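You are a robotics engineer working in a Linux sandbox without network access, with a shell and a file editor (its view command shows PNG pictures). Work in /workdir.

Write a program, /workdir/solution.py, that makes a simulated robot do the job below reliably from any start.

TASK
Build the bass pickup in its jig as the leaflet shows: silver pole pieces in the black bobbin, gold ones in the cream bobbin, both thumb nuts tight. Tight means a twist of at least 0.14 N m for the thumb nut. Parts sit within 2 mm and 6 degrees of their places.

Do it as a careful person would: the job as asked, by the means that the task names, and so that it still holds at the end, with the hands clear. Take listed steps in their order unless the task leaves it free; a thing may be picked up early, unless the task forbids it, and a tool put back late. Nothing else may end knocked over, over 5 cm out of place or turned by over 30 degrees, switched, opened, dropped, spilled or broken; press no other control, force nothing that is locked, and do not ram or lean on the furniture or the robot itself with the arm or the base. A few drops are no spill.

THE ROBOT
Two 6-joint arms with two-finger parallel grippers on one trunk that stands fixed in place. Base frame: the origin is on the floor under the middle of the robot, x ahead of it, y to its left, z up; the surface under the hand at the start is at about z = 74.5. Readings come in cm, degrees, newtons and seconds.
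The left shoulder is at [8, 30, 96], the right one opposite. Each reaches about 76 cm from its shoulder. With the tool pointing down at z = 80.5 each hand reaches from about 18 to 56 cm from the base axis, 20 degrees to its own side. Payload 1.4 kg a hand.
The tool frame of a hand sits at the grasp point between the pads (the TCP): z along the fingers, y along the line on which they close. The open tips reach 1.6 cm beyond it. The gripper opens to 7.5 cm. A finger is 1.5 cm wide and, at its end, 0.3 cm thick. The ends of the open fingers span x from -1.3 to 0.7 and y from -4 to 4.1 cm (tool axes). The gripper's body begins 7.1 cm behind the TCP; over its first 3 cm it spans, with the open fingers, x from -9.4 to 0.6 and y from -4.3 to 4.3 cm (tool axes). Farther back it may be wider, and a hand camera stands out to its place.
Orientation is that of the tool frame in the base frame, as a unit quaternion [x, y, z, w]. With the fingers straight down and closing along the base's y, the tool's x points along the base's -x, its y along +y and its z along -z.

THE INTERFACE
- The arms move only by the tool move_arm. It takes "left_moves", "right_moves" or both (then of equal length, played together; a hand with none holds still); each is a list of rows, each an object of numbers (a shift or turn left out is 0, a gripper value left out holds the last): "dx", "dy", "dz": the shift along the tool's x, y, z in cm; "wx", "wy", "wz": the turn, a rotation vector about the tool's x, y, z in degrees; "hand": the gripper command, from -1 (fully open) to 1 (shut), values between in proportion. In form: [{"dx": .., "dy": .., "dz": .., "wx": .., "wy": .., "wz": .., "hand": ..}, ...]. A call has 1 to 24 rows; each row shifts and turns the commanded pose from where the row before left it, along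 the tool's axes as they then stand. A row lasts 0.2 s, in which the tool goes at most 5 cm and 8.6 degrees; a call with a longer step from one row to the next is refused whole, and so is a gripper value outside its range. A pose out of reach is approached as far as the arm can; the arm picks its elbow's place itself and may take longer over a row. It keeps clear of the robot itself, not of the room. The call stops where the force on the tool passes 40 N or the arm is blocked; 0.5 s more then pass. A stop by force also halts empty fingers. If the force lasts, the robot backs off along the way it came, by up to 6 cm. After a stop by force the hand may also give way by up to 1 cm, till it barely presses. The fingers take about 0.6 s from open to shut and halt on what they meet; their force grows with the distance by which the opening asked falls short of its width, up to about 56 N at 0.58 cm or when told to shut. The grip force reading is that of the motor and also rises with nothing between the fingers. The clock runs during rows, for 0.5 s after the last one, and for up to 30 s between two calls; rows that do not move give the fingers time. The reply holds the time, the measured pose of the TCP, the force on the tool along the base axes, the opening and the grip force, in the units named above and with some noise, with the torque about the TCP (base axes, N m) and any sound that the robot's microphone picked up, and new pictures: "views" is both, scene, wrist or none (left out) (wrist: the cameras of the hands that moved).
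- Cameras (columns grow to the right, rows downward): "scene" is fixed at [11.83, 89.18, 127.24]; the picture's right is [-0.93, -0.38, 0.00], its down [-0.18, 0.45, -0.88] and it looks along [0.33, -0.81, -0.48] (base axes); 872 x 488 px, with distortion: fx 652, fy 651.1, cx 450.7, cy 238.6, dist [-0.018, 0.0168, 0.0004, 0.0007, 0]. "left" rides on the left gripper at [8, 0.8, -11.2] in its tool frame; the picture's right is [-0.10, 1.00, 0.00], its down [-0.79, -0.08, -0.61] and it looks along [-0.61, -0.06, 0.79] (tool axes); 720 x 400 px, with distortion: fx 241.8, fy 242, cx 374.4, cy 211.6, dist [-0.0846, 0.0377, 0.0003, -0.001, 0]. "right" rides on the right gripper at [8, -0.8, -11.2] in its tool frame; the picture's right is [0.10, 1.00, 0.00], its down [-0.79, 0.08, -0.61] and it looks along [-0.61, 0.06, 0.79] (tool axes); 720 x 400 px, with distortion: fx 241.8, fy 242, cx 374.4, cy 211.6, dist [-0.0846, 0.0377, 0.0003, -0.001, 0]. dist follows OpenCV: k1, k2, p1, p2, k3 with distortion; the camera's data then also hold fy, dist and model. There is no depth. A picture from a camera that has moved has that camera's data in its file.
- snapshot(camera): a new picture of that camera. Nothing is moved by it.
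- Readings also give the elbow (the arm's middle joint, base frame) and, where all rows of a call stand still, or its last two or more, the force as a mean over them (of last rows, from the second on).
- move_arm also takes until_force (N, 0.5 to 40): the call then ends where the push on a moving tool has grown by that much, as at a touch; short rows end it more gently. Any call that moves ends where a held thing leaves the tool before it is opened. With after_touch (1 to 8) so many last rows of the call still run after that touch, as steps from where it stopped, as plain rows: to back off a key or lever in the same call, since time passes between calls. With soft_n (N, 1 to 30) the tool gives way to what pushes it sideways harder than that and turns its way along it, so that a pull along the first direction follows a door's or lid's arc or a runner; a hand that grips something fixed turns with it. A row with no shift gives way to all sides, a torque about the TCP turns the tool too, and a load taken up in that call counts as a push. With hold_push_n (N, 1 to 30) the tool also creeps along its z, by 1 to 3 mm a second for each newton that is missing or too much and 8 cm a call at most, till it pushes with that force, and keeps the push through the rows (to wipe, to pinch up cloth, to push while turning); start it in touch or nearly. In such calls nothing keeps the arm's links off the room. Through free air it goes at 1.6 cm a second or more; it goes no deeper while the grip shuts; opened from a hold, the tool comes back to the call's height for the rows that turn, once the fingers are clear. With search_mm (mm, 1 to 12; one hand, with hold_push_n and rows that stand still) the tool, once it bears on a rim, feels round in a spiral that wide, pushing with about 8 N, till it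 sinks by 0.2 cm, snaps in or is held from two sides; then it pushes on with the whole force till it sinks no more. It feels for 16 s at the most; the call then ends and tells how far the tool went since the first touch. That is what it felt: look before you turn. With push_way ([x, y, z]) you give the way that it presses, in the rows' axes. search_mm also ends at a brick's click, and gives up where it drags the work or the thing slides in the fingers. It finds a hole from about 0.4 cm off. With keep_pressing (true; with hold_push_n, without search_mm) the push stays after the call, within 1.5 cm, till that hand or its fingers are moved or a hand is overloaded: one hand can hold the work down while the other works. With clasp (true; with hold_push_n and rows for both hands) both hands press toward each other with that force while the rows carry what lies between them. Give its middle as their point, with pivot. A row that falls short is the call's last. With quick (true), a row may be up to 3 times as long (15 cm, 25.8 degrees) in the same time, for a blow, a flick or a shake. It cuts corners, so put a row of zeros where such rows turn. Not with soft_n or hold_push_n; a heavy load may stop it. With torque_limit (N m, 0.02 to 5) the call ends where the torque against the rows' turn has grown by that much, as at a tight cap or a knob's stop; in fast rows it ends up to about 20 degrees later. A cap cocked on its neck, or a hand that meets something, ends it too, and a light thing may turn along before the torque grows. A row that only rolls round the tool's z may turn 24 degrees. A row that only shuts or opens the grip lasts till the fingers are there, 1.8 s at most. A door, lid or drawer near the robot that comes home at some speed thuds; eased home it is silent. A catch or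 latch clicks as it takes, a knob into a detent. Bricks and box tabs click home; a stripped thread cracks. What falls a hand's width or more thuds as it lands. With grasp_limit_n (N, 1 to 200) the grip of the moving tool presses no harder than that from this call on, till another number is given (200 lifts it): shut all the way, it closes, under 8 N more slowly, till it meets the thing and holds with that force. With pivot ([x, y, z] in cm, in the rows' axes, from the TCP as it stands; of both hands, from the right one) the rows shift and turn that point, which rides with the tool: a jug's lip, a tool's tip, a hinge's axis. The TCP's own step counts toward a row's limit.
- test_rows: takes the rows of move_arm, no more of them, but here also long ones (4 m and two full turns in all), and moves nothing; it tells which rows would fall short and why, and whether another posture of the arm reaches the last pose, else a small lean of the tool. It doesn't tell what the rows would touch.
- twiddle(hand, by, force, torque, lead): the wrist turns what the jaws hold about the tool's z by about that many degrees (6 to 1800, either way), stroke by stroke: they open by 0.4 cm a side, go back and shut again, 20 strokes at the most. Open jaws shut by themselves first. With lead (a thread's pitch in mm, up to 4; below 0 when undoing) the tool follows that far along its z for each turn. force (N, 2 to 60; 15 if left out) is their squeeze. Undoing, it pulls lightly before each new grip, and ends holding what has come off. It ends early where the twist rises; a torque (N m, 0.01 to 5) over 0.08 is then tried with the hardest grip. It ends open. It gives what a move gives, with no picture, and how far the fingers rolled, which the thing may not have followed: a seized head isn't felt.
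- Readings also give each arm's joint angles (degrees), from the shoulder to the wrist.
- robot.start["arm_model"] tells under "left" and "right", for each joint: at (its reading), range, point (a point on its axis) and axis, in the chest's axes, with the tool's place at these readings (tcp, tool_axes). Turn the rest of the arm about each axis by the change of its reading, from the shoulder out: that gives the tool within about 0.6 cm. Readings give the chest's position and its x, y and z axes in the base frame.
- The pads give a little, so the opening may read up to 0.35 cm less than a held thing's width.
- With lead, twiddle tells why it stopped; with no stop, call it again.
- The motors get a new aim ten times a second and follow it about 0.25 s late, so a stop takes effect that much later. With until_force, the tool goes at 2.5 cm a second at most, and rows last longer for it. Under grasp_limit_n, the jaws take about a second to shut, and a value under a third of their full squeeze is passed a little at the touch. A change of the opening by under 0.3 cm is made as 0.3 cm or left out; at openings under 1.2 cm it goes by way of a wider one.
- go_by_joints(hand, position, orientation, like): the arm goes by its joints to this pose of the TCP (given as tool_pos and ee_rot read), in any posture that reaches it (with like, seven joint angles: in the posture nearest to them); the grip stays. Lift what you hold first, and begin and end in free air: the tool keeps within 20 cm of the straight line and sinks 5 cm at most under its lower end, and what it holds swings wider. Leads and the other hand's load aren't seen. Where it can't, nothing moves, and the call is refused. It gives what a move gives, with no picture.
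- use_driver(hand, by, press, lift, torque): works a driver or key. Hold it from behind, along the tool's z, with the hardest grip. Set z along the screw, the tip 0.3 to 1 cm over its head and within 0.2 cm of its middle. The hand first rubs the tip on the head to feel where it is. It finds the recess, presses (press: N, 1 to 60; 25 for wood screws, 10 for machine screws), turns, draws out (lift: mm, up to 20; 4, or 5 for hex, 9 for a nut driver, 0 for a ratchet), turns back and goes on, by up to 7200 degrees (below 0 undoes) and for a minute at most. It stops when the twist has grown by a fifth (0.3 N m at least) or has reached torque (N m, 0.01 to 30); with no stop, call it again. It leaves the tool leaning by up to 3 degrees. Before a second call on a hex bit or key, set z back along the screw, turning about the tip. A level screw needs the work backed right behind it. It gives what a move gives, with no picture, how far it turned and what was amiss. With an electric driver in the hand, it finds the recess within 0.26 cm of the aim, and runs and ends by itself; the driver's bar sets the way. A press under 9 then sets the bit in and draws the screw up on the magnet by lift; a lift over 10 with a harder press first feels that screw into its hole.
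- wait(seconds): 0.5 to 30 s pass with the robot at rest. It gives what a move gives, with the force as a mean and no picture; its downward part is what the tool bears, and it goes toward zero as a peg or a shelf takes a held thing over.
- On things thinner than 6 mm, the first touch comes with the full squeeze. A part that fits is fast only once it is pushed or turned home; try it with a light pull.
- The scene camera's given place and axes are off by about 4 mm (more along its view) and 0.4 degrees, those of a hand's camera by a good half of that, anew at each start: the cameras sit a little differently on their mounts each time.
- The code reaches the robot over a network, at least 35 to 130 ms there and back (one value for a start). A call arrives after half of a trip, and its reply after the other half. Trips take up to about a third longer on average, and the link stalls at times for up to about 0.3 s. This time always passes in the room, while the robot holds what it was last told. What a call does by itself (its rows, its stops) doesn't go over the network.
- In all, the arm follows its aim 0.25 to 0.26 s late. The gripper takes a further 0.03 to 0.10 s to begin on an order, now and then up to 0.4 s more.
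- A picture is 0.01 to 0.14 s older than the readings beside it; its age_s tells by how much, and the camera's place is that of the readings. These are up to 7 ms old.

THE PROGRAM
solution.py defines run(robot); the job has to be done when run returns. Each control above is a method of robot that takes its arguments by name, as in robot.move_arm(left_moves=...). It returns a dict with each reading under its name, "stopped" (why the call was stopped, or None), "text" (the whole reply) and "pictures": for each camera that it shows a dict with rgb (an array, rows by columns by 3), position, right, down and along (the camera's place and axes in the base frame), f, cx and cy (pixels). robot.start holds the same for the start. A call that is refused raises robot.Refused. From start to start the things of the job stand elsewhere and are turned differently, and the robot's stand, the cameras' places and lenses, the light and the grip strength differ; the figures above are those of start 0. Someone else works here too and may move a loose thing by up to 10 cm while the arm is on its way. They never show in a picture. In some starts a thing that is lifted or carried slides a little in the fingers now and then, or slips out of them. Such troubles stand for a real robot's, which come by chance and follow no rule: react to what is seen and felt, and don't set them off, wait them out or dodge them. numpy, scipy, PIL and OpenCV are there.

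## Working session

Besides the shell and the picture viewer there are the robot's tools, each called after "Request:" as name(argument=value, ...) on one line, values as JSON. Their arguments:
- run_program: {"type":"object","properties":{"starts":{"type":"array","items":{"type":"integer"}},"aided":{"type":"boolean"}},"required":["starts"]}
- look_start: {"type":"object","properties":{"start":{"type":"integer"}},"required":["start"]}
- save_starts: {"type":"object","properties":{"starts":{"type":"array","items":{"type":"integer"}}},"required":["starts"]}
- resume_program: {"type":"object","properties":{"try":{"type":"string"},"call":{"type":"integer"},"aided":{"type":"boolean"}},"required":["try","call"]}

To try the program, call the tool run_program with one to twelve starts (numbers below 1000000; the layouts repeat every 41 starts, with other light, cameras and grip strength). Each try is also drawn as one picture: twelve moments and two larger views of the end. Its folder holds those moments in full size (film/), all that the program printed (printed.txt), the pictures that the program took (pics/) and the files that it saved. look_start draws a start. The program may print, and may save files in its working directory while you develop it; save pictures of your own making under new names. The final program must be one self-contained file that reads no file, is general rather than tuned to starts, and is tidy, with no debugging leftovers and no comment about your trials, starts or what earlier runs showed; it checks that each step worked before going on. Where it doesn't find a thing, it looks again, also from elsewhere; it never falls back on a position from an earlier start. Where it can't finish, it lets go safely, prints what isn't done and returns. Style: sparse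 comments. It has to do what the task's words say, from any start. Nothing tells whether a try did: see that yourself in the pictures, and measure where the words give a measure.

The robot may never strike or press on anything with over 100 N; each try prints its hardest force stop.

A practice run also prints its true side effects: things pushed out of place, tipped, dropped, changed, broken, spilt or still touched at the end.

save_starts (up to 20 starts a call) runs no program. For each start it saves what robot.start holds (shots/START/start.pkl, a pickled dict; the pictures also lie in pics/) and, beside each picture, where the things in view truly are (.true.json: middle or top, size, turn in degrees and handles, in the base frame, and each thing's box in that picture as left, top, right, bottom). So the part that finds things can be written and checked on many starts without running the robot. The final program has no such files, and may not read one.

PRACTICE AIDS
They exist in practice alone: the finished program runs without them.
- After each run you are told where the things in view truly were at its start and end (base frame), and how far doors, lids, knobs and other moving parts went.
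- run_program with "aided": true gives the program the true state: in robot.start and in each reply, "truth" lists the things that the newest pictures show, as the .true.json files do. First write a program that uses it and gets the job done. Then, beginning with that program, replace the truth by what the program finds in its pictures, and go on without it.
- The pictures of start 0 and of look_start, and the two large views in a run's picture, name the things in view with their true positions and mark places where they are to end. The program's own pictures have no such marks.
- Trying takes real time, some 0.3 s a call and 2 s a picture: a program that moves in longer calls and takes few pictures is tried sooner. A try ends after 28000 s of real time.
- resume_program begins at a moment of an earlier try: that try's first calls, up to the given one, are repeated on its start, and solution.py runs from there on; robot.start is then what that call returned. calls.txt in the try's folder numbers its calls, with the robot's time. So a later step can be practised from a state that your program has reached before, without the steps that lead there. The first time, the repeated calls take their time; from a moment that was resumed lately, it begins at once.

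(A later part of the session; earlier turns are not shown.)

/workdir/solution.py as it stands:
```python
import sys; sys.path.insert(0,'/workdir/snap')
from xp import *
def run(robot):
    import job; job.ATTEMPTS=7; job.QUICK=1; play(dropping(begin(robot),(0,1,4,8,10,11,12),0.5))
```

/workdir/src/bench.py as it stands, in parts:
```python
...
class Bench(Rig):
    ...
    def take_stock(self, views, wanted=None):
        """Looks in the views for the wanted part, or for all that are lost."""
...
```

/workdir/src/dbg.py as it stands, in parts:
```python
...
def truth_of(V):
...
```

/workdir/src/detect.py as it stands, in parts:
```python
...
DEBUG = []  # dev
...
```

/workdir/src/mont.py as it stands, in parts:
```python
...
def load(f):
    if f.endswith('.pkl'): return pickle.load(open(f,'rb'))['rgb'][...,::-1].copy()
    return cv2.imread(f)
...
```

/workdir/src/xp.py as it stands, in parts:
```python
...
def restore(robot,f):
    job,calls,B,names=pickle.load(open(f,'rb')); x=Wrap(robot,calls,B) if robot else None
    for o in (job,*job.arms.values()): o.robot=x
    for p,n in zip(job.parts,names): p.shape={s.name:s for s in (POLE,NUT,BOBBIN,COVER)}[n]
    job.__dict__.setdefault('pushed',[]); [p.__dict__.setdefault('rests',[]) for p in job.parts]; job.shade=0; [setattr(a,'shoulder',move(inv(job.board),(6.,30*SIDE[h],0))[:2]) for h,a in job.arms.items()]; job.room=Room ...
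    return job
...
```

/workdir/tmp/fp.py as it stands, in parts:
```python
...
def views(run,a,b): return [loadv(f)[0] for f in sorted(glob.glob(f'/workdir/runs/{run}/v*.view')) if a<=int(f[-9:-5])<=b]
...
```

```bash
cd /workdir; ls; ls src; wc -l src/*.py; cat go; cat tmp/reg.py
```

```text
go
lg
old
pics
pk
runs
shots
snap
solution.py
src
st
start0
tmp
__pycache__
arm.py
bench.py
board.py
build.py
cam.py
clear.py
dbg.py
detect.py
dev.py
edges.py
ex.py
job.py
kin.py
mont.py
plan.py
rect.py
rig.py
room.py
shapes.py
xp.py
   259 src/arm.py
   440 src/bench.py
    89 src/board.py
    36 src/build.py
    44 src/cam.py
    22 src/clear.py
    28 src/dbg.py
   246 src/detect.py
    47 src/dev.py
   114 src/edges.py
    25 src/ex.py
   365 src/job.py
    80 src/kin.py
    17 src/mont.py
   199 src/plan.py
    12 src/rect.py
    98 src/rig.py
    81 src/room.py
   225 src/shapes.py
   135 src/xp.py
  2562 total
#!/bin/bash
# go 'body' : snapshot the sources and write a practice driver
rm -rf /workdir/snap; cp -r /workdir/src /workdir/snap
printf "import sys; sys.path.insert(0,'/workdir/snap')\nfrom xp import *\ndef run(robot):\n    %s\n" "$1" > /workdir/solution.py; cd /workdir; python -c "import solution"
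from fp import *
import bench,time
bench.note=lambda *a:None; bench.truth=lambda *a:0
for d in sorted(sum((glob.glob(f'/workdir/runs/{r}*/s00.state') for r in sys.argv[1:]),[])):
    run=d.split('/')[-2]; j=restore(None,d); calls=pickle.load(open(d,'rb'))[1]; V=views(run,3,calls)
    for p in j.parts: p.pose=None
    t=time.time(); DEBUG.clear(); j.take_stock(V); tr=truth_of(V)
    err=[min([np.linalg.norm(c-p.pose[:3,3]) for s,c,_ in tr if s is p.shape]+[9]) if p.pose is not None else 99 for p in j.parts]
    print(run,'worst %.2f'%max(err),np.argmax(err),'cover',[('%.2f'%q,round(T[2,2])) for s,q,T,_,_ in DEBUG if s is COVER][:3],'%.0fs'%(time.time()-t),flush=True)
```

```bash
cd /workdir; diff -ru old/src_076 src -x __pycache__ | head -500
```

```text
diff -ru -x __pycache__ old/src_076/bench.py src/bench.py
--- old/src_076/bench.py	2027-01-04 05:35:05.779065702 +0000
+++ src/bench.py	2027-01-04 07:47:49.738115816 +0000
@@ -59,9 +59,9 @@
     def take_stock(self, views, wanted=None):
         """Looks in the views for the wanted part, or for all that are lost."""
         evidence = Evidence(views, self.board)
-        for thing in self.things():
+        for thing in self.things() + [(STUD_POST, T) for T in self.studs]:
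             evidence.explain(*thing)
-        for shape, _ in STOCK:
+        for shape, _ in STOCK * 2:
             lost = [p for p in self.parts if p.shape is shape and p.pose is None and wanted in (None, p)]
             for part, T in zip(lost, evidence.find(shape, len(lost), self.things(), self.misses) if lost else []):
                 part.pose, part.sharp = T, wanted is part or shape is POLE and abs(T[2, 2]) > 0.9
@@ -81,8 +81,8 @@
 
     def look_for(self, part, trail=()):
         """Seeks a part at the place where it was last and along its trail, and then farther round it."""
-        place, views = np.r_[part.pose[:2, 3], 0.5], []
-        if support(*place[:2]) > 1 and self.refit(part, self.views_of([part.pose[:3, 3]] * 2, 16, (-30, 30))):
+        last, place, views = part.pose[:3, 3], np.r_[part.pose[:2, 3], 0.5], []
+        if support(*place[:2]) > 1 and self.refit(part, self.views_of([last, last], 16, (-30, 30)), play=5):
             part.sharp = True
             return
         for targets, turns in (([place, place, *trail], (-35, 35, 35, -35)), (place + lattice((7, -7), (7, -7), [0]), (0, 0, 0, 0))):
@@ -92,11 +92,12 @@
             if part.pose is not None:
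                 part.sharp = np.linalg.norm(part.pose[:2, 3] - place[:2]) < 6
                 return
+        self.misses.append(last)
         raise Trouble(f"a {part.shape.name} is lost")
 
-    def refit(self, part, views, reach=0.6):
-        """Measures a part anew where it rests. Tells whether it is there."""
-        spread = spread_in(np.eye(3), (0.5, 0.5, 4), (reach / 2, reach / 2, 0.02))
+    def refit(self, part, views, reach=0.6, play=1):
+        """Measures a part anew where it rests, with some play in tilt and height. Tells whether it is there."""
+        spread = spread_in(np.eye(3), (0.5 * play, 0.5 * play, 4), (reach / 2, reach / 2, 0.02 * play))
         others = self.things(part, part.pose)
         T, _, share = max((fit_part(part.shape, part.pose, spread, views, r, others) for r in (0.1, reach)), key=lambda fit: fit[2])
         note("  refit", part.shape.name, "share %.2f" % share, twist(T, part.pose), [v.agree for v in views], truth(self, part.shape, T))
@@ -184,6 +185,28 @@
                 break
         return min(plans, key=lambda plan: plan[:2])[2] if plans else None
 
+    def plan_nudge(self, part):
+        """A stroke of the shut fingers that sweeps a round part out of a tight place."""
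+        shape, at, options = part.shape, part.pose, []
+        yaw, lean, lane = lattice(range(-90, 91, 15), (10, 25, 40, 48), np.arange(-0.9, 1, 0.15)).T
+        level, lead = move(at, shape.points)[:, 2].min(), shape.radius + 1.2
+        for heading, length in lattice(range(0, 360, 30), (4, 7, 12)):
+            way, steps = hinge(2, heading, (*at[:2, 3], level + 0.15)), np.arange(length + 1) - lead
+            poses = hinge(2, 0 * steps, np.outer(np.maximum(steps + shape.radius, 0), way[:3, 0])) @ at
+            if self.room.gaps(poses, shape.points / 2, [0])[0].min() < 0 or support(*poses[-1, :2, 3]) < level - 1:
+                continue
+            fingers = hinge(2, yaw - heading, np.outer(lane, [0, 1, 0])) @ hinge(1, -lean, 0) @ frame(DOWN) @ frame(None, -FINGER_CORNER)
+            T = way @ hinge(2, 0 * steps, np.outer(steps, [1, 0, 0])) @ fingers[:, None]
+            bite = -shape.distance(placed((inv(at) @ T[:, :5]).reshape(-1, 4, 4), TIP_POINTS)).min(-1).reshape(len(T), -1)
+            T, bite = (x[(bite[:, 0] < -0.4) & (bite.max(1) > 0.1)] for x in (T, bite.max(1)))
+            cost = self.room.crowding(T, 0.0, 0.0).max(1) - 10 * np.minimum(bite, 0.35) + 0.1 * length + self.chance.random()
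+            if np.isfinite(cost).any():
+                cost += self.hardness(ROUGH_GRASPS[shape.name], poses[-1])[0]
+                for arm in self.arms.values():
+                    total = cost + arm.strain(T[:, [0, -1]]).max(1)
+                    options += [(total.min(), (arm, T[total.argmin()], poses[-1], np.r_[way[:2, 0], 0]))] * int(total.min() < np.inf)
+        return min(options, key=lambda option: option[0])[1] if options else None
+
     def push(self, part, arm, path, end, kind):
         self.pushed.append((part.pose[:3, 3], kind))
         self.use(arm.hand)
@@ -210,6 +233,8 @@
         cost, arm, T, k = self.hardness(grasps, part.pose)
         note("rough", part.shape.name, part.pose[:3, 3], arm.hand, "%.1f" % cost, arm.joints_for(T), grasps.widths[k], grasps.poses[k][:3, 3])
         push = self.plan_push(part) if flat and (cost > 11.5 or stuck) else None
+        if part.shape in (POLE, NUT) and cost >= HOPELESS:
+            push = self.plan_nudge(part)
         if push:
             note("push", part.shape.name, part.pose[:3, 3], "yaw %.0f" % ((rotvec(part.pose[:3, :3])[2] + 90) % 180 - 90), *(push and (push[0].hand, push[2][:3, 3], "%.0f" % ((rotvec(push[2][:3, :3])[2] + 90) % 180 - 90), push[1][0][2, :3], push[1][0][:2, 3], (push[1][-1] - push[1][0])[:2, 3], push[3][2]) or ()))
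             self.push(part, *push)
diff -ru -x __pycache__ old/src_076/detect.py src/detect.py
--- old/src_076/detect.py	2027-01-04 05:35:05.777713131 +0000
+++ src/detect.py	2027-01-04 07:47:49.736755565 +0000
@@ -37,10 +37,11 @@
     for lo, hi in [BEAM] + POSTS:
         hidden |= grown(hits_box(np.float32(move(board, eye)), np.float32(move(board, table)), lo, hi, 1.05), 4)
     wood = is_wood(view.img)
-    hue = (view.img[..., 2] + 10) / (view.img[..., 0] + 10)
-    hue /= np.median(hue[wood & ~hidden & ~on_felt]) if (wood & ~hidden & ~on_felt).any() else 0.5
-    brass = (hue < 0.62) & ~hidden
-    unknown = grown(label | holes | hits_box(eye, table, *JIG, 2) | hits_box(eye, table, *JIG_RIM, 2), 2) | hidden
+    bare, on_jig = wood & ~hidden & ~on_felt, grown(hits_box(eye, table, *JIG, 2) | hits_box(eye, table, *JIG_RIM, 2), 2)
+    tint = (view.img + 10) / (np.median(view.img[bare], 0) + 10 if bare.any() else [180, 135, 90])
+    hue = tint[..., 2] / tint[..., 0]
+    striking = ((hue < 0.62) | on_jig & (hue > 1.5) & (tint[..., 0] < 0.6) & (tint[..., 1] < 1.45 * tint[..., 0])) & ~hidden
+    unknown = grown(label | holes, 2) | on_jig | hidden
     unknown |= grown((table[..., 0] > 16.5) & (np.abs(table[..., 1]) < 33) & (hue > 1.2), 2)
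     here, odd = np.log(view.img + 10), np.full(d.shape[:2], 99.0, np.float32)
     for mask, plain, slack in ((~on_board, wood, 1.0), (on_felt, is_felt(view.img), 1.0), (on_rack, wood, 1.3),
@@ -50,8 +51,8 @@
         measure = np.sqrt((np.maximum(light, 0) / 0.3) ** 2 + (np.minimum(light, 0) / 0.65) ** 2
                           + ((change[..., 0] - change[..., 1]) / 0.16) ** 2 + ((change[..., 2] - change[..., 1]) / 0.2) ** 2) / slack
         odd = np.where(grown(mask, 1), np.minimum(odd, measure), odd)
-    loose = np.maximum(odd ** 4 / (1 + odd ** 4), brass & unknown)
-    return cv2.morphologyEx(loose, cv2.MORPH_OPEN, np.ones((3, 3))), ~unknown | brass
+    loose = np.maximum(odd ** 4 / (1 + odd ** 4), striking & unknown)
+    return cv2.morphologyEx(loose, cv2.MORPH_OPEN, np.ones((3, 3))), ~unknown | striking
 
 
 def silhouette(shape, T, view):
@@ -63,32 +64,35 @@
     return mask > 0
 
 
+def sprawling(shape, rest, x):
+    """Poses at x, y, z, heading and tilt (two angles), with the middle kept off the ground."""
+    T = hinge(2, x[:, 3], np.c_[x[:, :2], np.maximum(x[:, 2], np.maximum(support(x[:, 0], x[:, 1]), 0.7) + 0.6)])
+    T[:, :3, :3] = T[:, :3, :3] @ Rotation.from_rotvec(np.c_[x[:, 4:], 0 * x[:, 0]], True).as_matrix() @ rest
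+    return T
+
+
 def resting(shape, rest, x):
-    """Poses at x, y, heading and tilt (two angles), each let down until it touches; a tilt that nothing props is taken back."""
-    shares = np.array([1.0, 0.8, 0.5, 0.0] if x[:, 3:].any() else [0.0])
-    tilts = (shares[:, None, None] * np.c_[x[:, 3:], 0 * x[:, 0]]).reshape(-1, 3)
-    x = np.tile(x, (len(shares), 1))
-    T = np.tile(np.eye(4), (len(x), 1, 1))
-    T[:, :3, :3] = (Rotation.from_rotvec(x[:, 2:3] * [0, 0, 1], True) * Rotation.from_rotvec(tilts, True)).as_matrix() @ rest
-    T[:, :2, 3] = x[:, :2]
-    points = np.r_[shape.points, shape.skin[:, :3]]
+    """The same poses, each let down until it touches; a tilt that nothing props is taken back."""
+    shares = (1.0, 0.8, 0.5, 0.0) if x[:, 4:].any() else [0.0]
+    x = np.concatenate([x * [1, 1, 1, 1, share, share] for share in shares])
+    T, points = sprawling(shape, rest, x), np.r_[shape.points, shape.skin[:, :3]]
     P = placed(np.float32(T), np.float32(points[(points @ rest.T)[:, 2] < 0.1][::2]))
-    inner = P[..., :2] + 0.15 * unit(x[:, None, :2] - P[..., :2]) * (np.abs(tilts).max(1) < 10)[:, None, None]
-    T[:, 2, 3] = (support(inner[..., 0], inner[..., 1]) - P[..., 2]).max(1)
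+    inner = P[..., :2] + 0.15 * unit(x[:, None, :2] - P[..., :2]) * (np.abs(x[:, 4:]).max(1) < 10)[:, None, None]
+    T[:, 2, 3] += (support(inner[..., 0], inner[..., 1]) - P[..., 2]).max(1)
     T = T.reshape(len(shares), -1, 4, 4)
     return T[np.argmax(np.diff(T[..., 2, 3], axis=0, append=99) > 0, 0), np.arange(T.shape[1])]
 
 
 def open_ground(x, y):
-    """Whether a place is clear of the leaflet and the shirt."""
-    return ((x < 17.5) | (np.abs(y) > 30)) & (np.hypot(x - 1, y - 52) > 13)
+    """Whether a place is on the table and clear of the leaflet and the shirt."""
+    return (x > -37) & ((x < 17.5) | (np.abs(y) > 30)) & (np.hypot(x - 1, y - 52) > 13)
 
 
 class Evidence:
     """What the views show of loose things that are not yet accounted for."""
 
     def __init__(self, views, board):
-        self.views, self.maps = views, []
+        self.views, self.maps, self.chance = views, [], np.random.default_rng(0)
         for view in views:
             loose, known = foreground(view, board)
             near = np.minimum((25 * ray_image(view)[..., 2] / view.T[2, 3]) ** 2, 1)
@@ -103,13 +107,13 @@
         view = self.views[k]
         return view.sample(self.maps[k], view.pixels(np.float32(P - view.T[:3, 3]) @ np.float32(view.T[:3, :3])))
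 
-    def peaks(self, height, radius, count):
+    def peaks(self, height, radius, count, on_jig=False):
         """Places where a thing of this size may lie."""
         cell = max(0.2, radius / 4)
         x, y = np.meshgrid(np.arange(-36, 21, cell), np.arange(-48, 48, cell))
         P = np.dstack([x, y, support(x, y) + height])
         sums = sum(self.at(k, P) for k in range(len(self.views)))
-        layer = sums[..., 0] / (sums[..., 1] + 0.3) * (P[..., 2] < height + 1)
+        layer = sums[..., 0] / (sums[..., 1] + 0.3) * ((P[..., 2] > height + 1) == on_jig)
         size = radius / cell
         blob = np.dot(np.dstack([cv2.GaussianBlur(layer, (0, 0), k * size, borderType=cv2.BORDER_CONSTANT) for k in (0.6, 2)]), np.float32([1, -0.8]))
         top = (blob == cv2.dilate(blob, np.ones((int(3 * size) | 1,) * 2))) & (blob > 0.04) & open_ground(x, y)
@@ -137,50 +141,64 @@
             sums[:, side] *= ((sums[:, side] @ [1, -0.6]).sum(1) > 0)[:, None, None]
         return sums.sum(1)
 
-    def search(self, shape, rest, tilt, seed, known, rng):
-        """The best pose near seed, first by silhouettes and then by edges, and how good it is."""
-        chosen = self.best_views(np.r_[seed, 0.5], 7)
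-        if not chosen:
-            return 0.0, None
-        spread = np.array([0.3 * shape.radius, 0.3 * shape.radius, 25, tilt, tilt])
-        x = np.r_[seed, 0, 0, 0] + rng.normal(size=(400, 5)) * spread * [1, 1, 2.4 if shape is BOBBIN else 15, 1, 1]
+    def guesses(self, shape, poses, rest, tilt, seed, chosen, known):
+        """The best poses near seed: one by silhouettes, and one from there by edges."""
+        spread, rng = np.array([0.3 * shape.radius, 0.3 * shape.radius, 0.7, 25, tilt, tilt]), self.chance
+        x = np.r_[seed, PLATE + 1, 0, 0, 0] + rng.normal(size=(400, 6)) * spread * [1, 1, 1, 2.4 if shape is BOBBIN else 15, 1, 1]
         for _ in range(9):
-            T = resting(shape, rest, x)
-            sums = self.cover(shape, T, chosen)
-            loose, judged = sums.T
-            score = loose - 0.45 * judged
+            T = poses(shape, rest, x)
+            score = self.cover(shape, T, chosen) @ [1, -0.45]
             best = np.argsort(-score)[:8]
             spread = spread * 0.7
-            x = np.r_[x[best], x[np.repeat(best, 10)] + rng.normal(size=(80, 5)) * spread]
-        if score[best[0]] < 0.1:
+            x = np.r_[x[best], x[np.repeat(best, 10)] + rng.normal(size=(80, 6)) * spread]
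+        if score[best[0]] < 0.1 or shape is POLE:
+            return [T[best[0]]] * int(score[best[0]] > 0.1)
+        spread, x = np.array([0.1 * shape.radius, 0.1 * shape.radius, 0.4, 6, 0.7 * tilt, 0.7 * tilt]), x[:1]
+        for count in (800, 300, 150, 80):
+            x = np.r_[x, x[rng.integers(len(x), size=count)] + rng.normal(size=(count, 6)) * spread]
+            score = edge_scores(shape, poses(shape, rest, x), [self.views[k] for k in chosen[:6]], known)
+            x, spread = x[np.argsort(-score)[:6]], spread / 2
+        return [T[best[0]], poses(shape, rest, x)[0]]
+
+    def search(self, shape, rest, tilt, seed, known):
+        """How well a part that rests near seed fits, and its pose."""
+        chosen = self.best_views(np.r_[seed, 0.5], 7)
+        views, guesses = [self.views[k] for k in chosen[:6]], chosen and self.guesses(shape, resting, rest, tilt, seed, chosen, known)
+        if not guesses:
             return 0.0, None
-        views, x = [self.views[k] for k in chosen[:6]], x[0]
-        fits = [T[best[0]]]
-        if shape is not POLE:
-            spread, x = np.array([0.1 * shape.radius, 0.1 * shape.radius, 6, 0.7 * tilt, 0.7 * tilt]), x[None]
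-            for count in (800, 300, 150, 80):
-                x = np.r_[x, x[rng.integers(len(x), size=count)] + rng.normal(size=(count, 5)) * spread]
-                T = resting(shape, rest, x)
-                x, spread = x[np.argsort(-edge_scores(shape, T, views, known))[:6]], spread / 2
-            fits.append(resting(shape, rest, x)[0])
         spread = np.diag([0.5 + tilt / 8, 0.5 + tilt / 8, 6, 0.25, 0.25, 0.05]) ** 2
-        T, _, share = max((fit_part(shape, T, spread, views, 0.3, known) for T in fits), key=lambda fit: fit[2])
+        T, _, share = max((fit_part(shape, T, spread, views, 0.3, known) for T in guesses), key=lambda fit: fit[2])
         inside, snug, wide = (self.cover(shape, T[None], chosen, grow)[0] for grow in (0.0, 0.1, 0.6))
         full, around = inside[0] / (inside[1] + 0.1), (wide - snug)[0] / (abs(wide - snug)[1] + 1)
         far = min(np.linalg.norm(T[:3, 3] - view.T[:3, 3]) for view in views)
         shown = max(in_sight(view, move(T, shape.skin[:, :3])).mean() for view in views)
-        return share + 0.3 * (full - np.clip(around, 0, 1)) - 0.01 * max(far - 35, 0) - 0.7 * max(0.6 - shown, 0), T
+        unpropped = shape in (COVER, BOBBIN) and 0.1 < abs(T[2, 2]) < 0.998 and np.ptp(support(*move(T, shape.points).T[:2])) == 0
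+        return share + 0.3 * (full - np.clip(around, 0, 1)) - 0.01 * max(far - 35, 0) - 0.7 * max(0.6 - shown, 0) - 0.08 * unpropped, T
+
+    def search_jig(self, shape, known):
+        """The same for a part that has fallen onto the jig, where it may lie anyhow and hardly stands out."""
+        chosen, flat = self.best_views(np.array([0, 0, PLATE]), 6), shape in (COVER, BOBBIN)
+        guesses = [frame(None, (x, y, PLATE + 1)) for x, y in lattice(np.arange(-2.4, 3, 0.8), (-3.3, 0, 3.3)) if shape is BOBBIN]
+        for rest, height, radius, _ in RESTS[shape.name][:3] if chosen else ():
+            for seed in lattice((-3, 3), (-5, 0, 5)) if flat else self.peaks(height + 0.5, radius, 3, on_jig=True):
+                guesses += self.guesses(shape, sprawling, rest, 20 if flat else 8, seed, chosen, known)
+        spread, views = np.diag([3, 3, 6, 0.25, 0.25, 0.25]) ** 2, [self.views[k] for k in chosen]
+        fits = [fit_part(shape, T, spread, views, 0.42, known) for T in guesses]
+        return [(share + 0.17, T) for T, _, share in fits if share > 0.3 and T[2, 3] > 1]
 
     def find(self, shape, count, known, misses=()):
-        """The likeliest places of so many parts of this shape; a place where the fingers found nothing counts less."""
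-        rng = np.random.default_rng(0)
-        candidates = [self.search(shape, rest, tilt, seed, known, rng) for rest, height, radius, tilt in RESTS[shape.name]
+        """The likeliest places of so many parts of this shape; a place that has proved empty counts less."""
+        candidates = [self.search(shape, rest, tilt, seed, known) for rest, height, radius, tilt in RESTS[shape.name]
                       for seed in self.peaks(height, radius, 2 * count + 3)]
-        candidates = [(quality - 0.1 * sum(np.linalg.norm(T[:3, 3] - p) < 0.6 for p in misses), T) for quality, T in candidates
-                      if quality > 0.3 and open_ground(*T[:2, 3])]
+        candidates = [(quality - 0.15 * (T[2, 3] > PLATE), T) for quality, T in candidates if quality > 0.3 and open_ground(*T[:2, 3])]
+        if not any(quality > 0.6 for quality, _ in candidates):
+            candidates += self.search_jig(shape, known)
+        candidates = [(quality - 0.1 * sum(np.linalg.norm(T[:3, 3] - p) < 0.6 for p in misses), T) for quality, T in candidates]
         found = []
         for quality, T in sorted(candidates, key=lambda c: -c[0]):
-            clash = any(overlap(shape, T, *other) for other in known + [(shape, at) for at in found])
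+            # The cover and the pocket are hollow, so a clear fit may reach into other things.
+            clear = shape in (COVER, BOBBIN) and quality > 0.54
+            clash = any(overlap(shape, T, other, at) for other, at in known + [(shape, at) for at in found] if other is shape or not clear)
             DEBUG.append((shape, quality, T, clash, len(found) < count))  # dev
             if quality > 0.45 and len(found) < count and not clash:
                 found.append(T)
diff -ru -x __pycache__ old/src_076/shapes.py src/shapes.py
--- old/src_076/shapes.py	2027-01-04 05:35:05.777557951 +0000
+++ src/shapes.py	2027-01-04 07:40:18.450650180 +0000
@@ -182,7 +182,7 @@
     return total
 
 
-def fit_part(shape, T, spread, views, reach, others=()):
+def fit_edges(shape, T, spread, views, reach, others):
     """Moves a part's pose onto its edges in the views. Gives the pose, its covariance and the share of edges found.
 
     The spread is over turns and shifts along the outer axes; reach is how far off the pose may be, in cm.
@@ -216,3 +216,10 @@
             x = x - np.linalg.solve(H, J.T @ (w * e) + prior @ x)
         share = (trust * np.exp(-(misses(x) / 0.7) ** 2)).sum() / total
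     return shifted(T, x), np.linalg.inv(H), share
+
+
+def fit_part(shape, T, spread, views, reach, others=()):
+    """The same, but a bobbin is also tried one hole along, where most of its edges fit as well."""
+    best = fit_edges(shape, T, spread, views, reach, others)
+    fits = [fit_edges(shape, best[0] @ frame(None, (0, y, 0)), spread, views, 0.18, others) for y in (1.9, -1.9) if shape is BOBBIN]
+    return max([best] + [fit for fit in fits if fit[2] > max(best[2] + 0.09, 0.5)], key=lambda fit: fit[2])
diff -ru -x __pycache__ old/src_076/xp.py src/xp.py
--- old/src_076/xp.py	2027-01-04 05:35:05.779134292 +0000
+++ src/xp.py	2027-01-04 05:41:02.486876332 +0000
@@ -124,3 +124,12 @@
         finally: del arm.follow
     Rig.travel=travel
     return j
+
+def later(j,shape=None,at=None):
+    """the state is older than the moment resumed"""
+    keep_views()
+    for a in j.arms.values(): a.take(j.robot.start); a.sync(); a.look()
+    j.busy=set(HANDS); j.jig_known=False
+    if shape:
+        p=[p for p in j.parts if p.shape is shape and not p.fitted][0]; p.pose=frame(None,at); p.sharp=False
+    j.map_room(); return j
```

```bash
cd /workdir/tmp; timeout 500 python reg.py 071_start23 080_start329 080_start333 2>&1 | tail; python ../src/build.py /workdir/solution.py; wc /workdir/solution.py; cd /workdir; python -c "import solution"; grep -n "note(\|DEBUG\|truth\|# dev\|pickle\|open(" solution.py
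```

```text
071_start230 worst 9.00 5 cover [('0.79', 1), ('0.76', 1), ('0.58', -1)] 42s
071_start233 worst 0.16 2 cover [('0.83', 1), ('0.82', 1), ('0.54', -1)] 50s
071_start235 worst 0.11 1 cover [('0.88', 1), ('0.59', -1), ('0.25', 0)] 45s
071_start236 worst 0.14 1 cover [('0.80', 1), ('0.50', -1), ('0.17', 0)] 41s
071_start237 worst 1.09 2 cover [('0.76', 1), ('0.48', -1), ('0.42', 0)] 42s
071_start238 worst 0.12 2 cover [('0.82', 1), ('0.64', -1), ('0.29', 0)] 45s
071_start239 worst 0.11 3 cover [('0.82', 1), ('0.59', -1)] 38s
080_start329 worst 99.00 12 cover [('0.78', 1), ('0.61', -1), ('0.30', 0)] 51s
080_start333 worst 0.12 1 cover [('0.84', 1), ('0.64', 1), ('0.61', -1)] 43s
unused in sprawling {'shape'}
unused set()
[] 2207 lines; longest 160
  2206  16015 118319 /workdir/solution.py
```

```bash
cd /workdir/tmp; cat fp.py | head -40; sed -n 1,130p ../src/bench.py
```

```text
import sys,glob; sys.path.insert(0,'/workdir/src')
from xp import *
import detect
def views(run,a,b): return [loadv(f)[0] for f in sorted(glob.glob(f'/workdir/runs/{run}/v*.view')) if a<=int(f[-9:-5])<=b]
if __name__=='__main__':
  for run,a,b in (('074_start302',44,48),('074_start302',49,53),('074_start300',69,73),('074_start300',101,105),('074_start300',122,126),('074_start303',89,93),('074_start323',66,70),('074_start323',87,91)):
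    j=restore(None,f'/workdir/runs/{run}/s00.state'); V=views(run,a,b); e=Evidence(V,j.board); DEBUG.clear(); e.find(COVER,1,[RAILS_AT])
    print(run,len(V),*['\n   %.2f %s up %.2f'%(q,T[:3,3],T[2,2]) for _,q,T,_,_ in DEBUG[:5]])
from rig import *

STOCK = ((COVER, 1), (BOBBIN, 2), (NUT, 2), (POLE, 8))


def truth(bench, shape, T): return bench.robot.error(shape, T)  # dev
class Part:
    """A part's pose is None while it is lost, and sharp once it has been measured from near by."""

    def __init__(self, shape):
        self.shape, self.pose, self.paleness = shape, None, 0.0
        self.sharp, self.fitted, self.failures, self.rests = False, False, 0, []


def backed(T, distance):
    """The pose drawn back upward in the plane of its fingers."""
    return frame(None, distance * unit([0, 0, 1] - T[2, 1] * T[:3, 1])) @ T


def squared(T, pivot):
    """A part that was at T (tool axes), once closing fingers have turned its axis into the plane of their pads."""
    slant, pivot = T[1, 2] * (abs(T[1, 2]) < 0.85), frame(None, pivot)
    return pivot @ frame(rot(np.degrees(np.arcsin(slant)) * unit(np.cross([0, 1, 0], T[:3, 2])))) @ inv(pivot) @ T


def distinct(marks, order, gap, count):
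    """The first so many in this order whose marks lie apart."""
    chosen = []
    while len(order) and len(chosen) < count:
        chosen.append(order[0])
        order = order[np.linalg.norm(marks[order] - marks[order[0]], axis=1) > gap]
    return np.array(chosen)


def spread_in(R, turn, shift):
    """A covariance of turns and shifts that are given along the axes R."""
    both = np.kron(np.eye(2), R)
    return both @ np.diag(np.r_[turn, shift]) ** 2 @ both.T


class Bench(Rig):
    """Finding, taking and setting down the parts."""

    def __init__(self, robot, board):
        super().__init__(robot, board)
        self.parts = [Part(shape) for shape, count in STOCK for _ in range(count)]
        self.studs = [frame(None, (0, y, PLATE + 0.65)) for y in (-STUD, STUD)]
        self.held, self.holder, self.in_hand, self.held_width = None, None, None, 0.0
        self.exit, self.alike, self.shade = np.eye(4), None, 0
        self.misses, self.pushed, self.chance = [], [], np.random.default_rng(0)

    def things(self, but=None, near=None):
        found = [(p.shape, p.pose) for p in self.parts if p is not but and p is not self.held and p.pose is not None] + [RAILS_AT]
        return [(shape, T) for shape, T in found if near is None or np.linalg.norm(T[:3, 3] - near[:3, 3]) < shape.radius + 7]

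    def map_room(self, but=None):
        self.room.update(self.things(but) + [(STUD_POST, T) for T in self.studs])

    def take_stock(self, views, wanted=None):
        """Looks in the views for the wanted part, or for all that are lost."""
        evidence = Evidence(views, self.board)
        for thing in self.things() + [(STUD_POST, T) for T in self.studs]:
            evidence.explain(*thing)
        for shape, _ in STOCK * 2:
            lost = [p for p in self.parts if p.shape is shape and p.pose is None and wanted in (None, p)]
            for part, T in zip(lost, evidence.find(shape, len(lost), self.things(), self.misses) if lost else []):
                part.pose, part.sharp = T, wanted is part or shape is POLE and abs(T[2, 2]) > 0.9
                part.paleness = paleness(shape, T, views) if shape in (POLE, BOBBIN) else 0.0
                note("found", shape.name, T[:3, 3], T[:3, 2], "%.2f" % part.paleness, truth(self, shape, T))
        self.map_room()

    def views_of(self, targets, distance, turns):
        """Pictures of the targets from these sides, by the hand that sees them better."""
        views = []
        for target, turn in zip(targets, turns):
            options = {hand: self.viewpoint(hand, target, distance, turn) for hand in HANDS}
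            hand = min(HANDS, key=lambda h: options[h][0] + 1.5 * (h not in self.busy))
            if options[hand][0] < np.inf:
                views.append(self.view_from(self.use(hand), options[hand][1]))
        return views

    def look_for(self, part, trail=()):
        """Seeks a part at the place where it was last and along its trail, and then farther round it."""
        last, place, views = part.pose[:3, 3], np.r_[part.pose[:2, 3], 0.5], []
        if support(*place[:2]) > 1 and self.refit(part, self.views_of([last, last], 16, (-30, 30)), play=5):
            part.sharp = True
            return
        for targets, turns in (([place, place, *trail], (-35, 35, 35, -35)), (place + lattice((7, -7), (7, -7), [0]), (0, 0, 0, 0))):
            views += self.views_of(targets, 20, np.add(turns, self.chance.normal() * 10 * min(part.failures, 2)))
            part.pose = None
            self.take_stock(views, part)
            if part.pose is not None:
                part.sharp = np.linalg.norm(part.pose[:2, 3] - place[:2]) < 6
                return
        self.misses.append(last)
        raise Trouble(f"a {part.shape.name} is lost")

    def refit(self, part, views, reach=0.6, play=1):
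        """Measures a part anew where it rests, with some play in tilt and height. Tells whether it is there."""
        spread = spread_in(np.eye(3), (0.5 * play, 0.5 * play, 4), (reach / 2, reach / 2, 0.02 * play))
        others = self.things(part, part.pose)
        T, _, share = max((fit_part(part.shape, part.pose, spread, views, r, others) for r in (0.1, reach)), key=lambda fit: fit[2])
        note("  refit", part.shape.name, "share %.2f" % share, twist(T, part.pose), [v.agree for v in views], truth(self, part.shape, T))
        if share > 0.22:
            part.pose = T
        return share > (0.22 if reach < 0.5 else 0.27)

    def spots(self, part, toward, count=5):
        """Free, flat places where a part can be set down."""
        self.map_room(part)
        size = part.shape.radius
        P = move(inv(self.board), lattice(np.arange(28, 54, 2.0), np.arange(-46, 47, 2.0), [FELT_HEIGHT]))
        ring = np.concatenate([circle(np.zeros(3), r, 16)[:, 0] for r in np.linspace(0.1, 1, 5)])
        ground, around = support(P[:, 0], P[:, 1]), P[:, None] + ring * (size + 0.6)
        flat = np.ptp(support(around[..., 0], around[..., 1]), axis=1) < 0.01
        T = np.array([frame(None, (*p[:2], z)) for p, z in zip(P, ground)])
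        free = flat & (ground < 0.1) & (self.room.gaps(T, ring * (size + 1.2), [1])[0] > -1.0)
        roomy = sum(np.maximum(self.room.gaps(T, ring * (size + more), [2])[0], -2) for more in (1, 3, 6))
        cost = np.linalg.norm(P - toward, axis=1) / 20 + np.abs(move(self.board, P)[:, 0] - 42) / 8 - roomy / 2 - ground
        chosen = []
        for k in np.flatnonzero(free)[np.argsort(cost[free])]:
            if len(chosen) < count and all(np.linalg.norm(T[k, :3, 3] - other[:3, 3]) > 12 for other in chosen):
                chosen.append(T[k])
        return chosen

    def rests(self, part, toward, ways):
        """Poses in which the part may be set down on its way."""
        return [spot @ raised(way, -move(way, part.shape.points)[:, 2].min()) for spot in self.spots(part, toward) for way in ways]

    def hardness(self, grasps, at):
```

```bash
cd /workdir/tmp; sed 's#/workdir/src#/workdir/old/src_076#' fp.py > fp76.py; sed 's/from fp import/from fp76 import/' reg.py > reg76.py; (timeout 500 python reg76.py 071_start230 071_start237 2>&1 | tail &  timeout 500 python reg76.py 080_start329 2>&1 | tail; wait); grep -m16 "found" ../runs/080_start329/log.txt | cut -c1-160; grep -m16 "found" ../runs/071_start230/log.txt | cut -c1-160
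```

```text
080_start329 worst 99.00 11 cover [('0.78', 1), ('0.61', -1), ('0.45', 0)] 45s
071_start230 worst 0.16 3 cover [('0.79', 1), ('0.76', 1), ('0.52', -1)] 43s
071_start237 worst 0.69 2 cover [('0.76', 1), ('0.48', -1), ('0.42', 0)] 42s
found cover [ 12.7 -16.5   1. ] [-0. -0.  1.] 0.00 TRUE[ 0.03  0.09 -0.  ] t0 y-18 #41
found bobbin [9.44 2.43 0.63] [0.02 0.02 1.  ] 0.09 TRUE[ 0.03 -0.02 -0.03] t0 y48 #41
found bobbin [-15.7   30.83   0.15] [0.99 0.09 0.06] -0.48 TRUE[0.08 0.07 0.05] t90 y5 #41
found nut [ -0.31 -16.48   1.47] [-0.  0.  1.] 0.00 TRUE[0.1  0.01 0.03] t0 y0 #41
found nut [-13.13   1.53   1.05] [ 0.64 -0.77  0.  ] 0.00 TRUE[ 0.05 -0.05  0.05] t90 y39 #41
found pole [-7.9   5.39  1.09] [ 0. -0.  1.] -0.82 TRUE[0.05 0.06 0.01] t0 y-67 #41
found pole [-19.99 -14.32   0.18] [-0.  0.  1.] -0.79 TRUE[0.05 0.04 0.02] t0 y24 #41
found pole [-10.11  -7.81   1.1 ] [0. 0. 1.] -0.70 TRUE[ 0.07  0.03 -0.  ] t0 y-15 #41
found pole [ 2.39 11.5   1.1 ] [ 0. -0.  1.] 0.32 TRUE[ 0.08  0.03 -0.  ] t0 y61 #41
found pole [-5.63 34.96  0.22] [0. 0. 1.] 0.32 TRUE[ 0.11 -0.03 -0.02] t0 y23 #41
found pole [-9.48 24.08  1.1 ] [-0. -0.  1.] 0.48 TRUE[ 0.    0.11 -0.  ] t0 y36 #41
found pole [-14.76  -9.24  -0.48] [-1.    0.08 -0.02] 0.57 TRUE[0.05 0.05 0.08] t90 y-5 #41
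found bobbin [9.42 2.43 0.63] [-0.02 -0.02  1.  ] 0.28 TRUE[ 0.06 -0.02 -0.03] t0 y48 #54
found bobbin [-3.5   3.57  2.95] [-0.97  0.    0.24] 0.53 TRUE[ 4.98 -3.22  0.35] t0 y4 #87
found bobbin [-3.44  1.75  2.6 ] [-0.16 -0.1   0.98] 0.12 TRUE[ 4.92 -1.4   0.7 ] t0 y4 #110
found bobbin [-0.66 -6.74  3.01] [0.27 0.41 0.87] -0.21 TRUE[2.15 7.09 0.29] t0 y4 #129
found cover [  5.9  -16.24   1.01] [0. 0. 1.] 0.00 TRUE[-0.    0.04 -0.01] t0 y3 #42
found bobbin [8.19 9.85 0.73] [ 0.01 -0.01  1.  ] 0.23 TRUE[ 0.01 -0.05 -0.13] t0 y-43 #42
found bobbin [-13.    35.07  -0.27] [-0.    0.01  1.  ] -0.38 TRUE[ 0.   -0.07 -0.03] t0 y-52 #42
found nut [ -0.37 -27.46   1.04] [0.46 0.89 0.07] 0.00 TRUE[-0.13  0.06  0.06] t90 y-38 #42
found nut [ -0.06 -22.75   1.08] [-0. -1. -0.] 0.00 TRUE[-0.04 -0.05  0.02] t90 y8 #42
found pole [-12.79   6.41   1.02] [-0.  0.  1.] -0.45 TRUE[-0.01 -0.01  0.08] t0 y-64 #42
found pole [-14.4  -20.75   0.18] [-0. -0.  1.] -0.62 TRUE[-0.    0.05  0.02] t0 y75 #42
found pole [-11.39  20.71   1.06] [ 0. -0.  1.] 0.68 TRUE[-0.01 -0.01  0.04] t0 y3 #42
found pole [-12.3  -31.83   0.19] [ 0. -0.  1.] -0.53 TRUE[0.   0.03 0.01] t0 y-39 #42
found pole [-20.72  24.87   0.13] [-0. -0.  1.] 0.47 TRUE[ 0.12 -0.07  0.07] t0 y-4 #42
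found pole [-14.71 -10.93  -0.45] [-1.   -0.08 -0.01] -0.83 TRUE[0.01 0.03 0.05] t90 y2 #42
found pole [-14.39  20.8    0.13] [ 0. -0.  1.] 0.69 TRUE[-0.01 -0.    0.07] t0 y29 #42
found pole [-14.68  -7.04  -0.42] [-1.   -0.04 -0.  ] 0.54 TRUE[-0.02 -0.06  0.02] t90 y3 #42
found bobbin [8.28 9.89 0.65] [ 0.01 -0.01  1.  ] 0.66 TRUE[-0.08 -0.09 -0.05] t0 y-43 #55
found bobbin [-20.52   7.12  -0.31] [ 0.01 -0.    1.  ] 0.63 TRUE[ 0.02 -0.02  0.01] t0 y-42 #80
found bobbin [-22.03   7.88  -0.3 ] [-0.07 -0.    1.  ] 0.66 TRUE[-0.07 -0.08 -0.  ] t0 y0 #98
```

```bash
cd /workdir/tmp; cat > r1.py <<'E'
from fp import *
import bench,time
bench.note=lambda *a:print(*a); bench.truth=lambda *a:0
run=sys.argv[1]; d=f'/workdir/runs/{run}/s00.state'
j=restore(None,d); calls=pickle.load(open(d,'rb'))[1]; V=views(run,3,calls)
for p in j.parts: p.pose=None
DEBUG.clear(); j.take_stock(V); tr=truth_of(V)
for s,q,T,c,l in DEBUG:
    if s.name==sys.argv[2]: print(s.name,'%.2f'%q,T[:3,3],T[:3,2],c,l,'err %.2f'%min(np.linalg.norm(cc-T[:3,3]) for ss,cc,_ in tr if ss is s))
print([c for s,c,_ in tr if s.name==sys.argv[2]])
E
python r1.py 071_start230 pole > a.txt & python r1.py 071_start237 bobbin > b.txt; wait; cat a.txt b.txt
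```

```text
found cover [  5.9  -16.24   1.01] [0. 0. 1.] 0.00 0
found bobbin [8.19 9.85 0.73] [ 0.01 -0.01  1.  ] 0.23 0
found bobbin [-13.    35.07  -0.27] [-0.    0.01  1.  ] -0.38 0
found nut [ -0.37 -27.46   1.04] [0.46 0.89 0.07] 0.00 0
found nut [ -0.06 -22.75   1.08] [-0. -1.  0.] 0.00 0
found pole [4.58 5.35 0.45] [0.02 1.   0.  ] 0.07 0
found pole [-12.79   6.41   1.02] [-0.  0.  1.] -0.44 0
found pole [-14.4  -20.75   0.18] [-0. -0.  1.] -0.62 0
found pole [-11.39  20.71   1.06] [ 0. -0.  1.] 0.68 0
found pole [-12.3  -31.83   0.19] [ 0. -0.  1.] -0.53 0
found pole [-20.72  24.87   0.13] [-0. -0.  1.] 0.47 0
found pole [-14.71 -10.94  -0.46] [-1.   -0.07 -0.01] -0.67 0
found pole [-14.39  20.83   0.14] [ 0. -0.  1.] 0.71 0
pole 0.81 [4.58 5.35 0.45] [0.02 1.   0.  ] False True err 17.43
pole 0.78 [-12.79   6.41   1.02] [-0.  0.  1.] False True err 0.08
pole 0.76 [-14.4  -20.75   0.18] [-0. -0.  1.] False True err 0.05
pole 0.70 [-11.39  20.71   1.06] [ 0. -0.  1.] False True err 0.04
pole 0.68 [-12.3  -31.83   0.19] [ 0. -0.  1.] False True err 0.03
pole 0.64 [-20.72  24.87   0.13] [-0. -0.  1.] False True err 0.15
pole 0.61 [-14.71 -10.94  -0.46] [-1.   -0.07 -0.01] False True err 0.07
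pole 0.59 [-14.39  20.83   0.14] [ 0. -0.  1.] False True err 0.07
pole 0.54 [-14.68  -7.04  -0.42] [1.   0.04 0.  ] False False err 0.07
pole 0.44 [-12.41   6.77   0.46] [ 0.68  0.74 -0.01] True False err 0.83
pole 0.37 [-7.89 26.85  0.49] [-0.02  1.    0.03] False False err 7.11
pole 0.35 [-12.63  37.06  -0.46] [-0.96 -0.27 -0.  ] True False err 14.64
pole 0.32 [ -1.02 -27.05   1.07] [-0. -0.  1.] False False err 12.27
pole 0.32 [ -1.01 -22.43   1.1 ] [ 0. -0.  1.] False False err 13.53
pole 0.32 [-12.23 -31.65  -0.46] [ 0.99 -0.17 -0.  ] True False err 0.68
[array([-11.4,  20.7,   1.1]), array([-14.7,  -7.1,  -0.4]), array([-14.4,  20.8,   0.2]), array([-20.6,  24.8,   0.2]), array([-12.3, -31.8,   0.2]), array([-14.4, -20.7,   0.2]), array([-14.7, -10.9,  -0.4]), array([-12.8,   6.4,   1.1])]
found cover [  4.9  -20.02   1.01] [0. 0. 1.] 0.00 0
found bobbin [-13.07  23.62   0.67] [0.05 0.   1.  ] -0.87 0
found bobbin [14.5  13.09  0.54] [-0.66 -0.1   0.75] 0.48 0
found nut [-18.29  -1.17   0.09] [ 0.02 -1.    0.  ] 0.00 0
found nut [-10.1  -33.36   0.13] [0.95 0.32 0.  ] 0.00 0
found pole [-9.1  12.41  1.08] [0. 0. 1.] -0.69 0
found pole [-11.41 -23.84   1.08] [-0.  0.  1.] -0.50 0
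found pole [-7.61 -7.09  1.07] [0. 0. 1.] -0.83 0
found pole [ 0.89 12.91  1.11] [-0.  0.  1.] 0.51 0
found pole [-10.21   9.41   1.07] [0. 0. 1.] 0.51 0
found pole [-3.82 33.46  0.21] [0. 0. 1.] 0.46 0
found pole [ -8.11 -25.24   1.09] [-0.  0.  1.] -0.73 0
found pole [-14.47 -12.62   0.17] [-0.  0.  1.] 0.46 0
bobbin 0.68 [-13.07  23.62   0.67] [0.05 0.   1.  ] False True err 0.10
bobbin 0.63 [-13.03  23.62   0.65] [-0.06  0.    1.  ] True True err 0.07
bobbin 0.56 [14.5  13.09  0.54] [-0.66 -0.1   0.75] False True err 1.09
bobbin 0.55 [15.26 13.13 -0.22] [0.04 0.   1.  ] True False err 0.11
bobbin 0.53 [15.2  13.13 -0.18] [0.06 0.   1.  ] True False err 0.13
bobbin 0.48 [-13.22  23.62   0.92] [0.32 0.01 0.95] True False err 0.39
bobbin 0.43 [15.2  13.13  0.12] [ 1.    0.04 -0.01] True False err 0.42
[array([-13. ,  23.6,   0.6]), array([15.2, 13.1, -0.3])]
```

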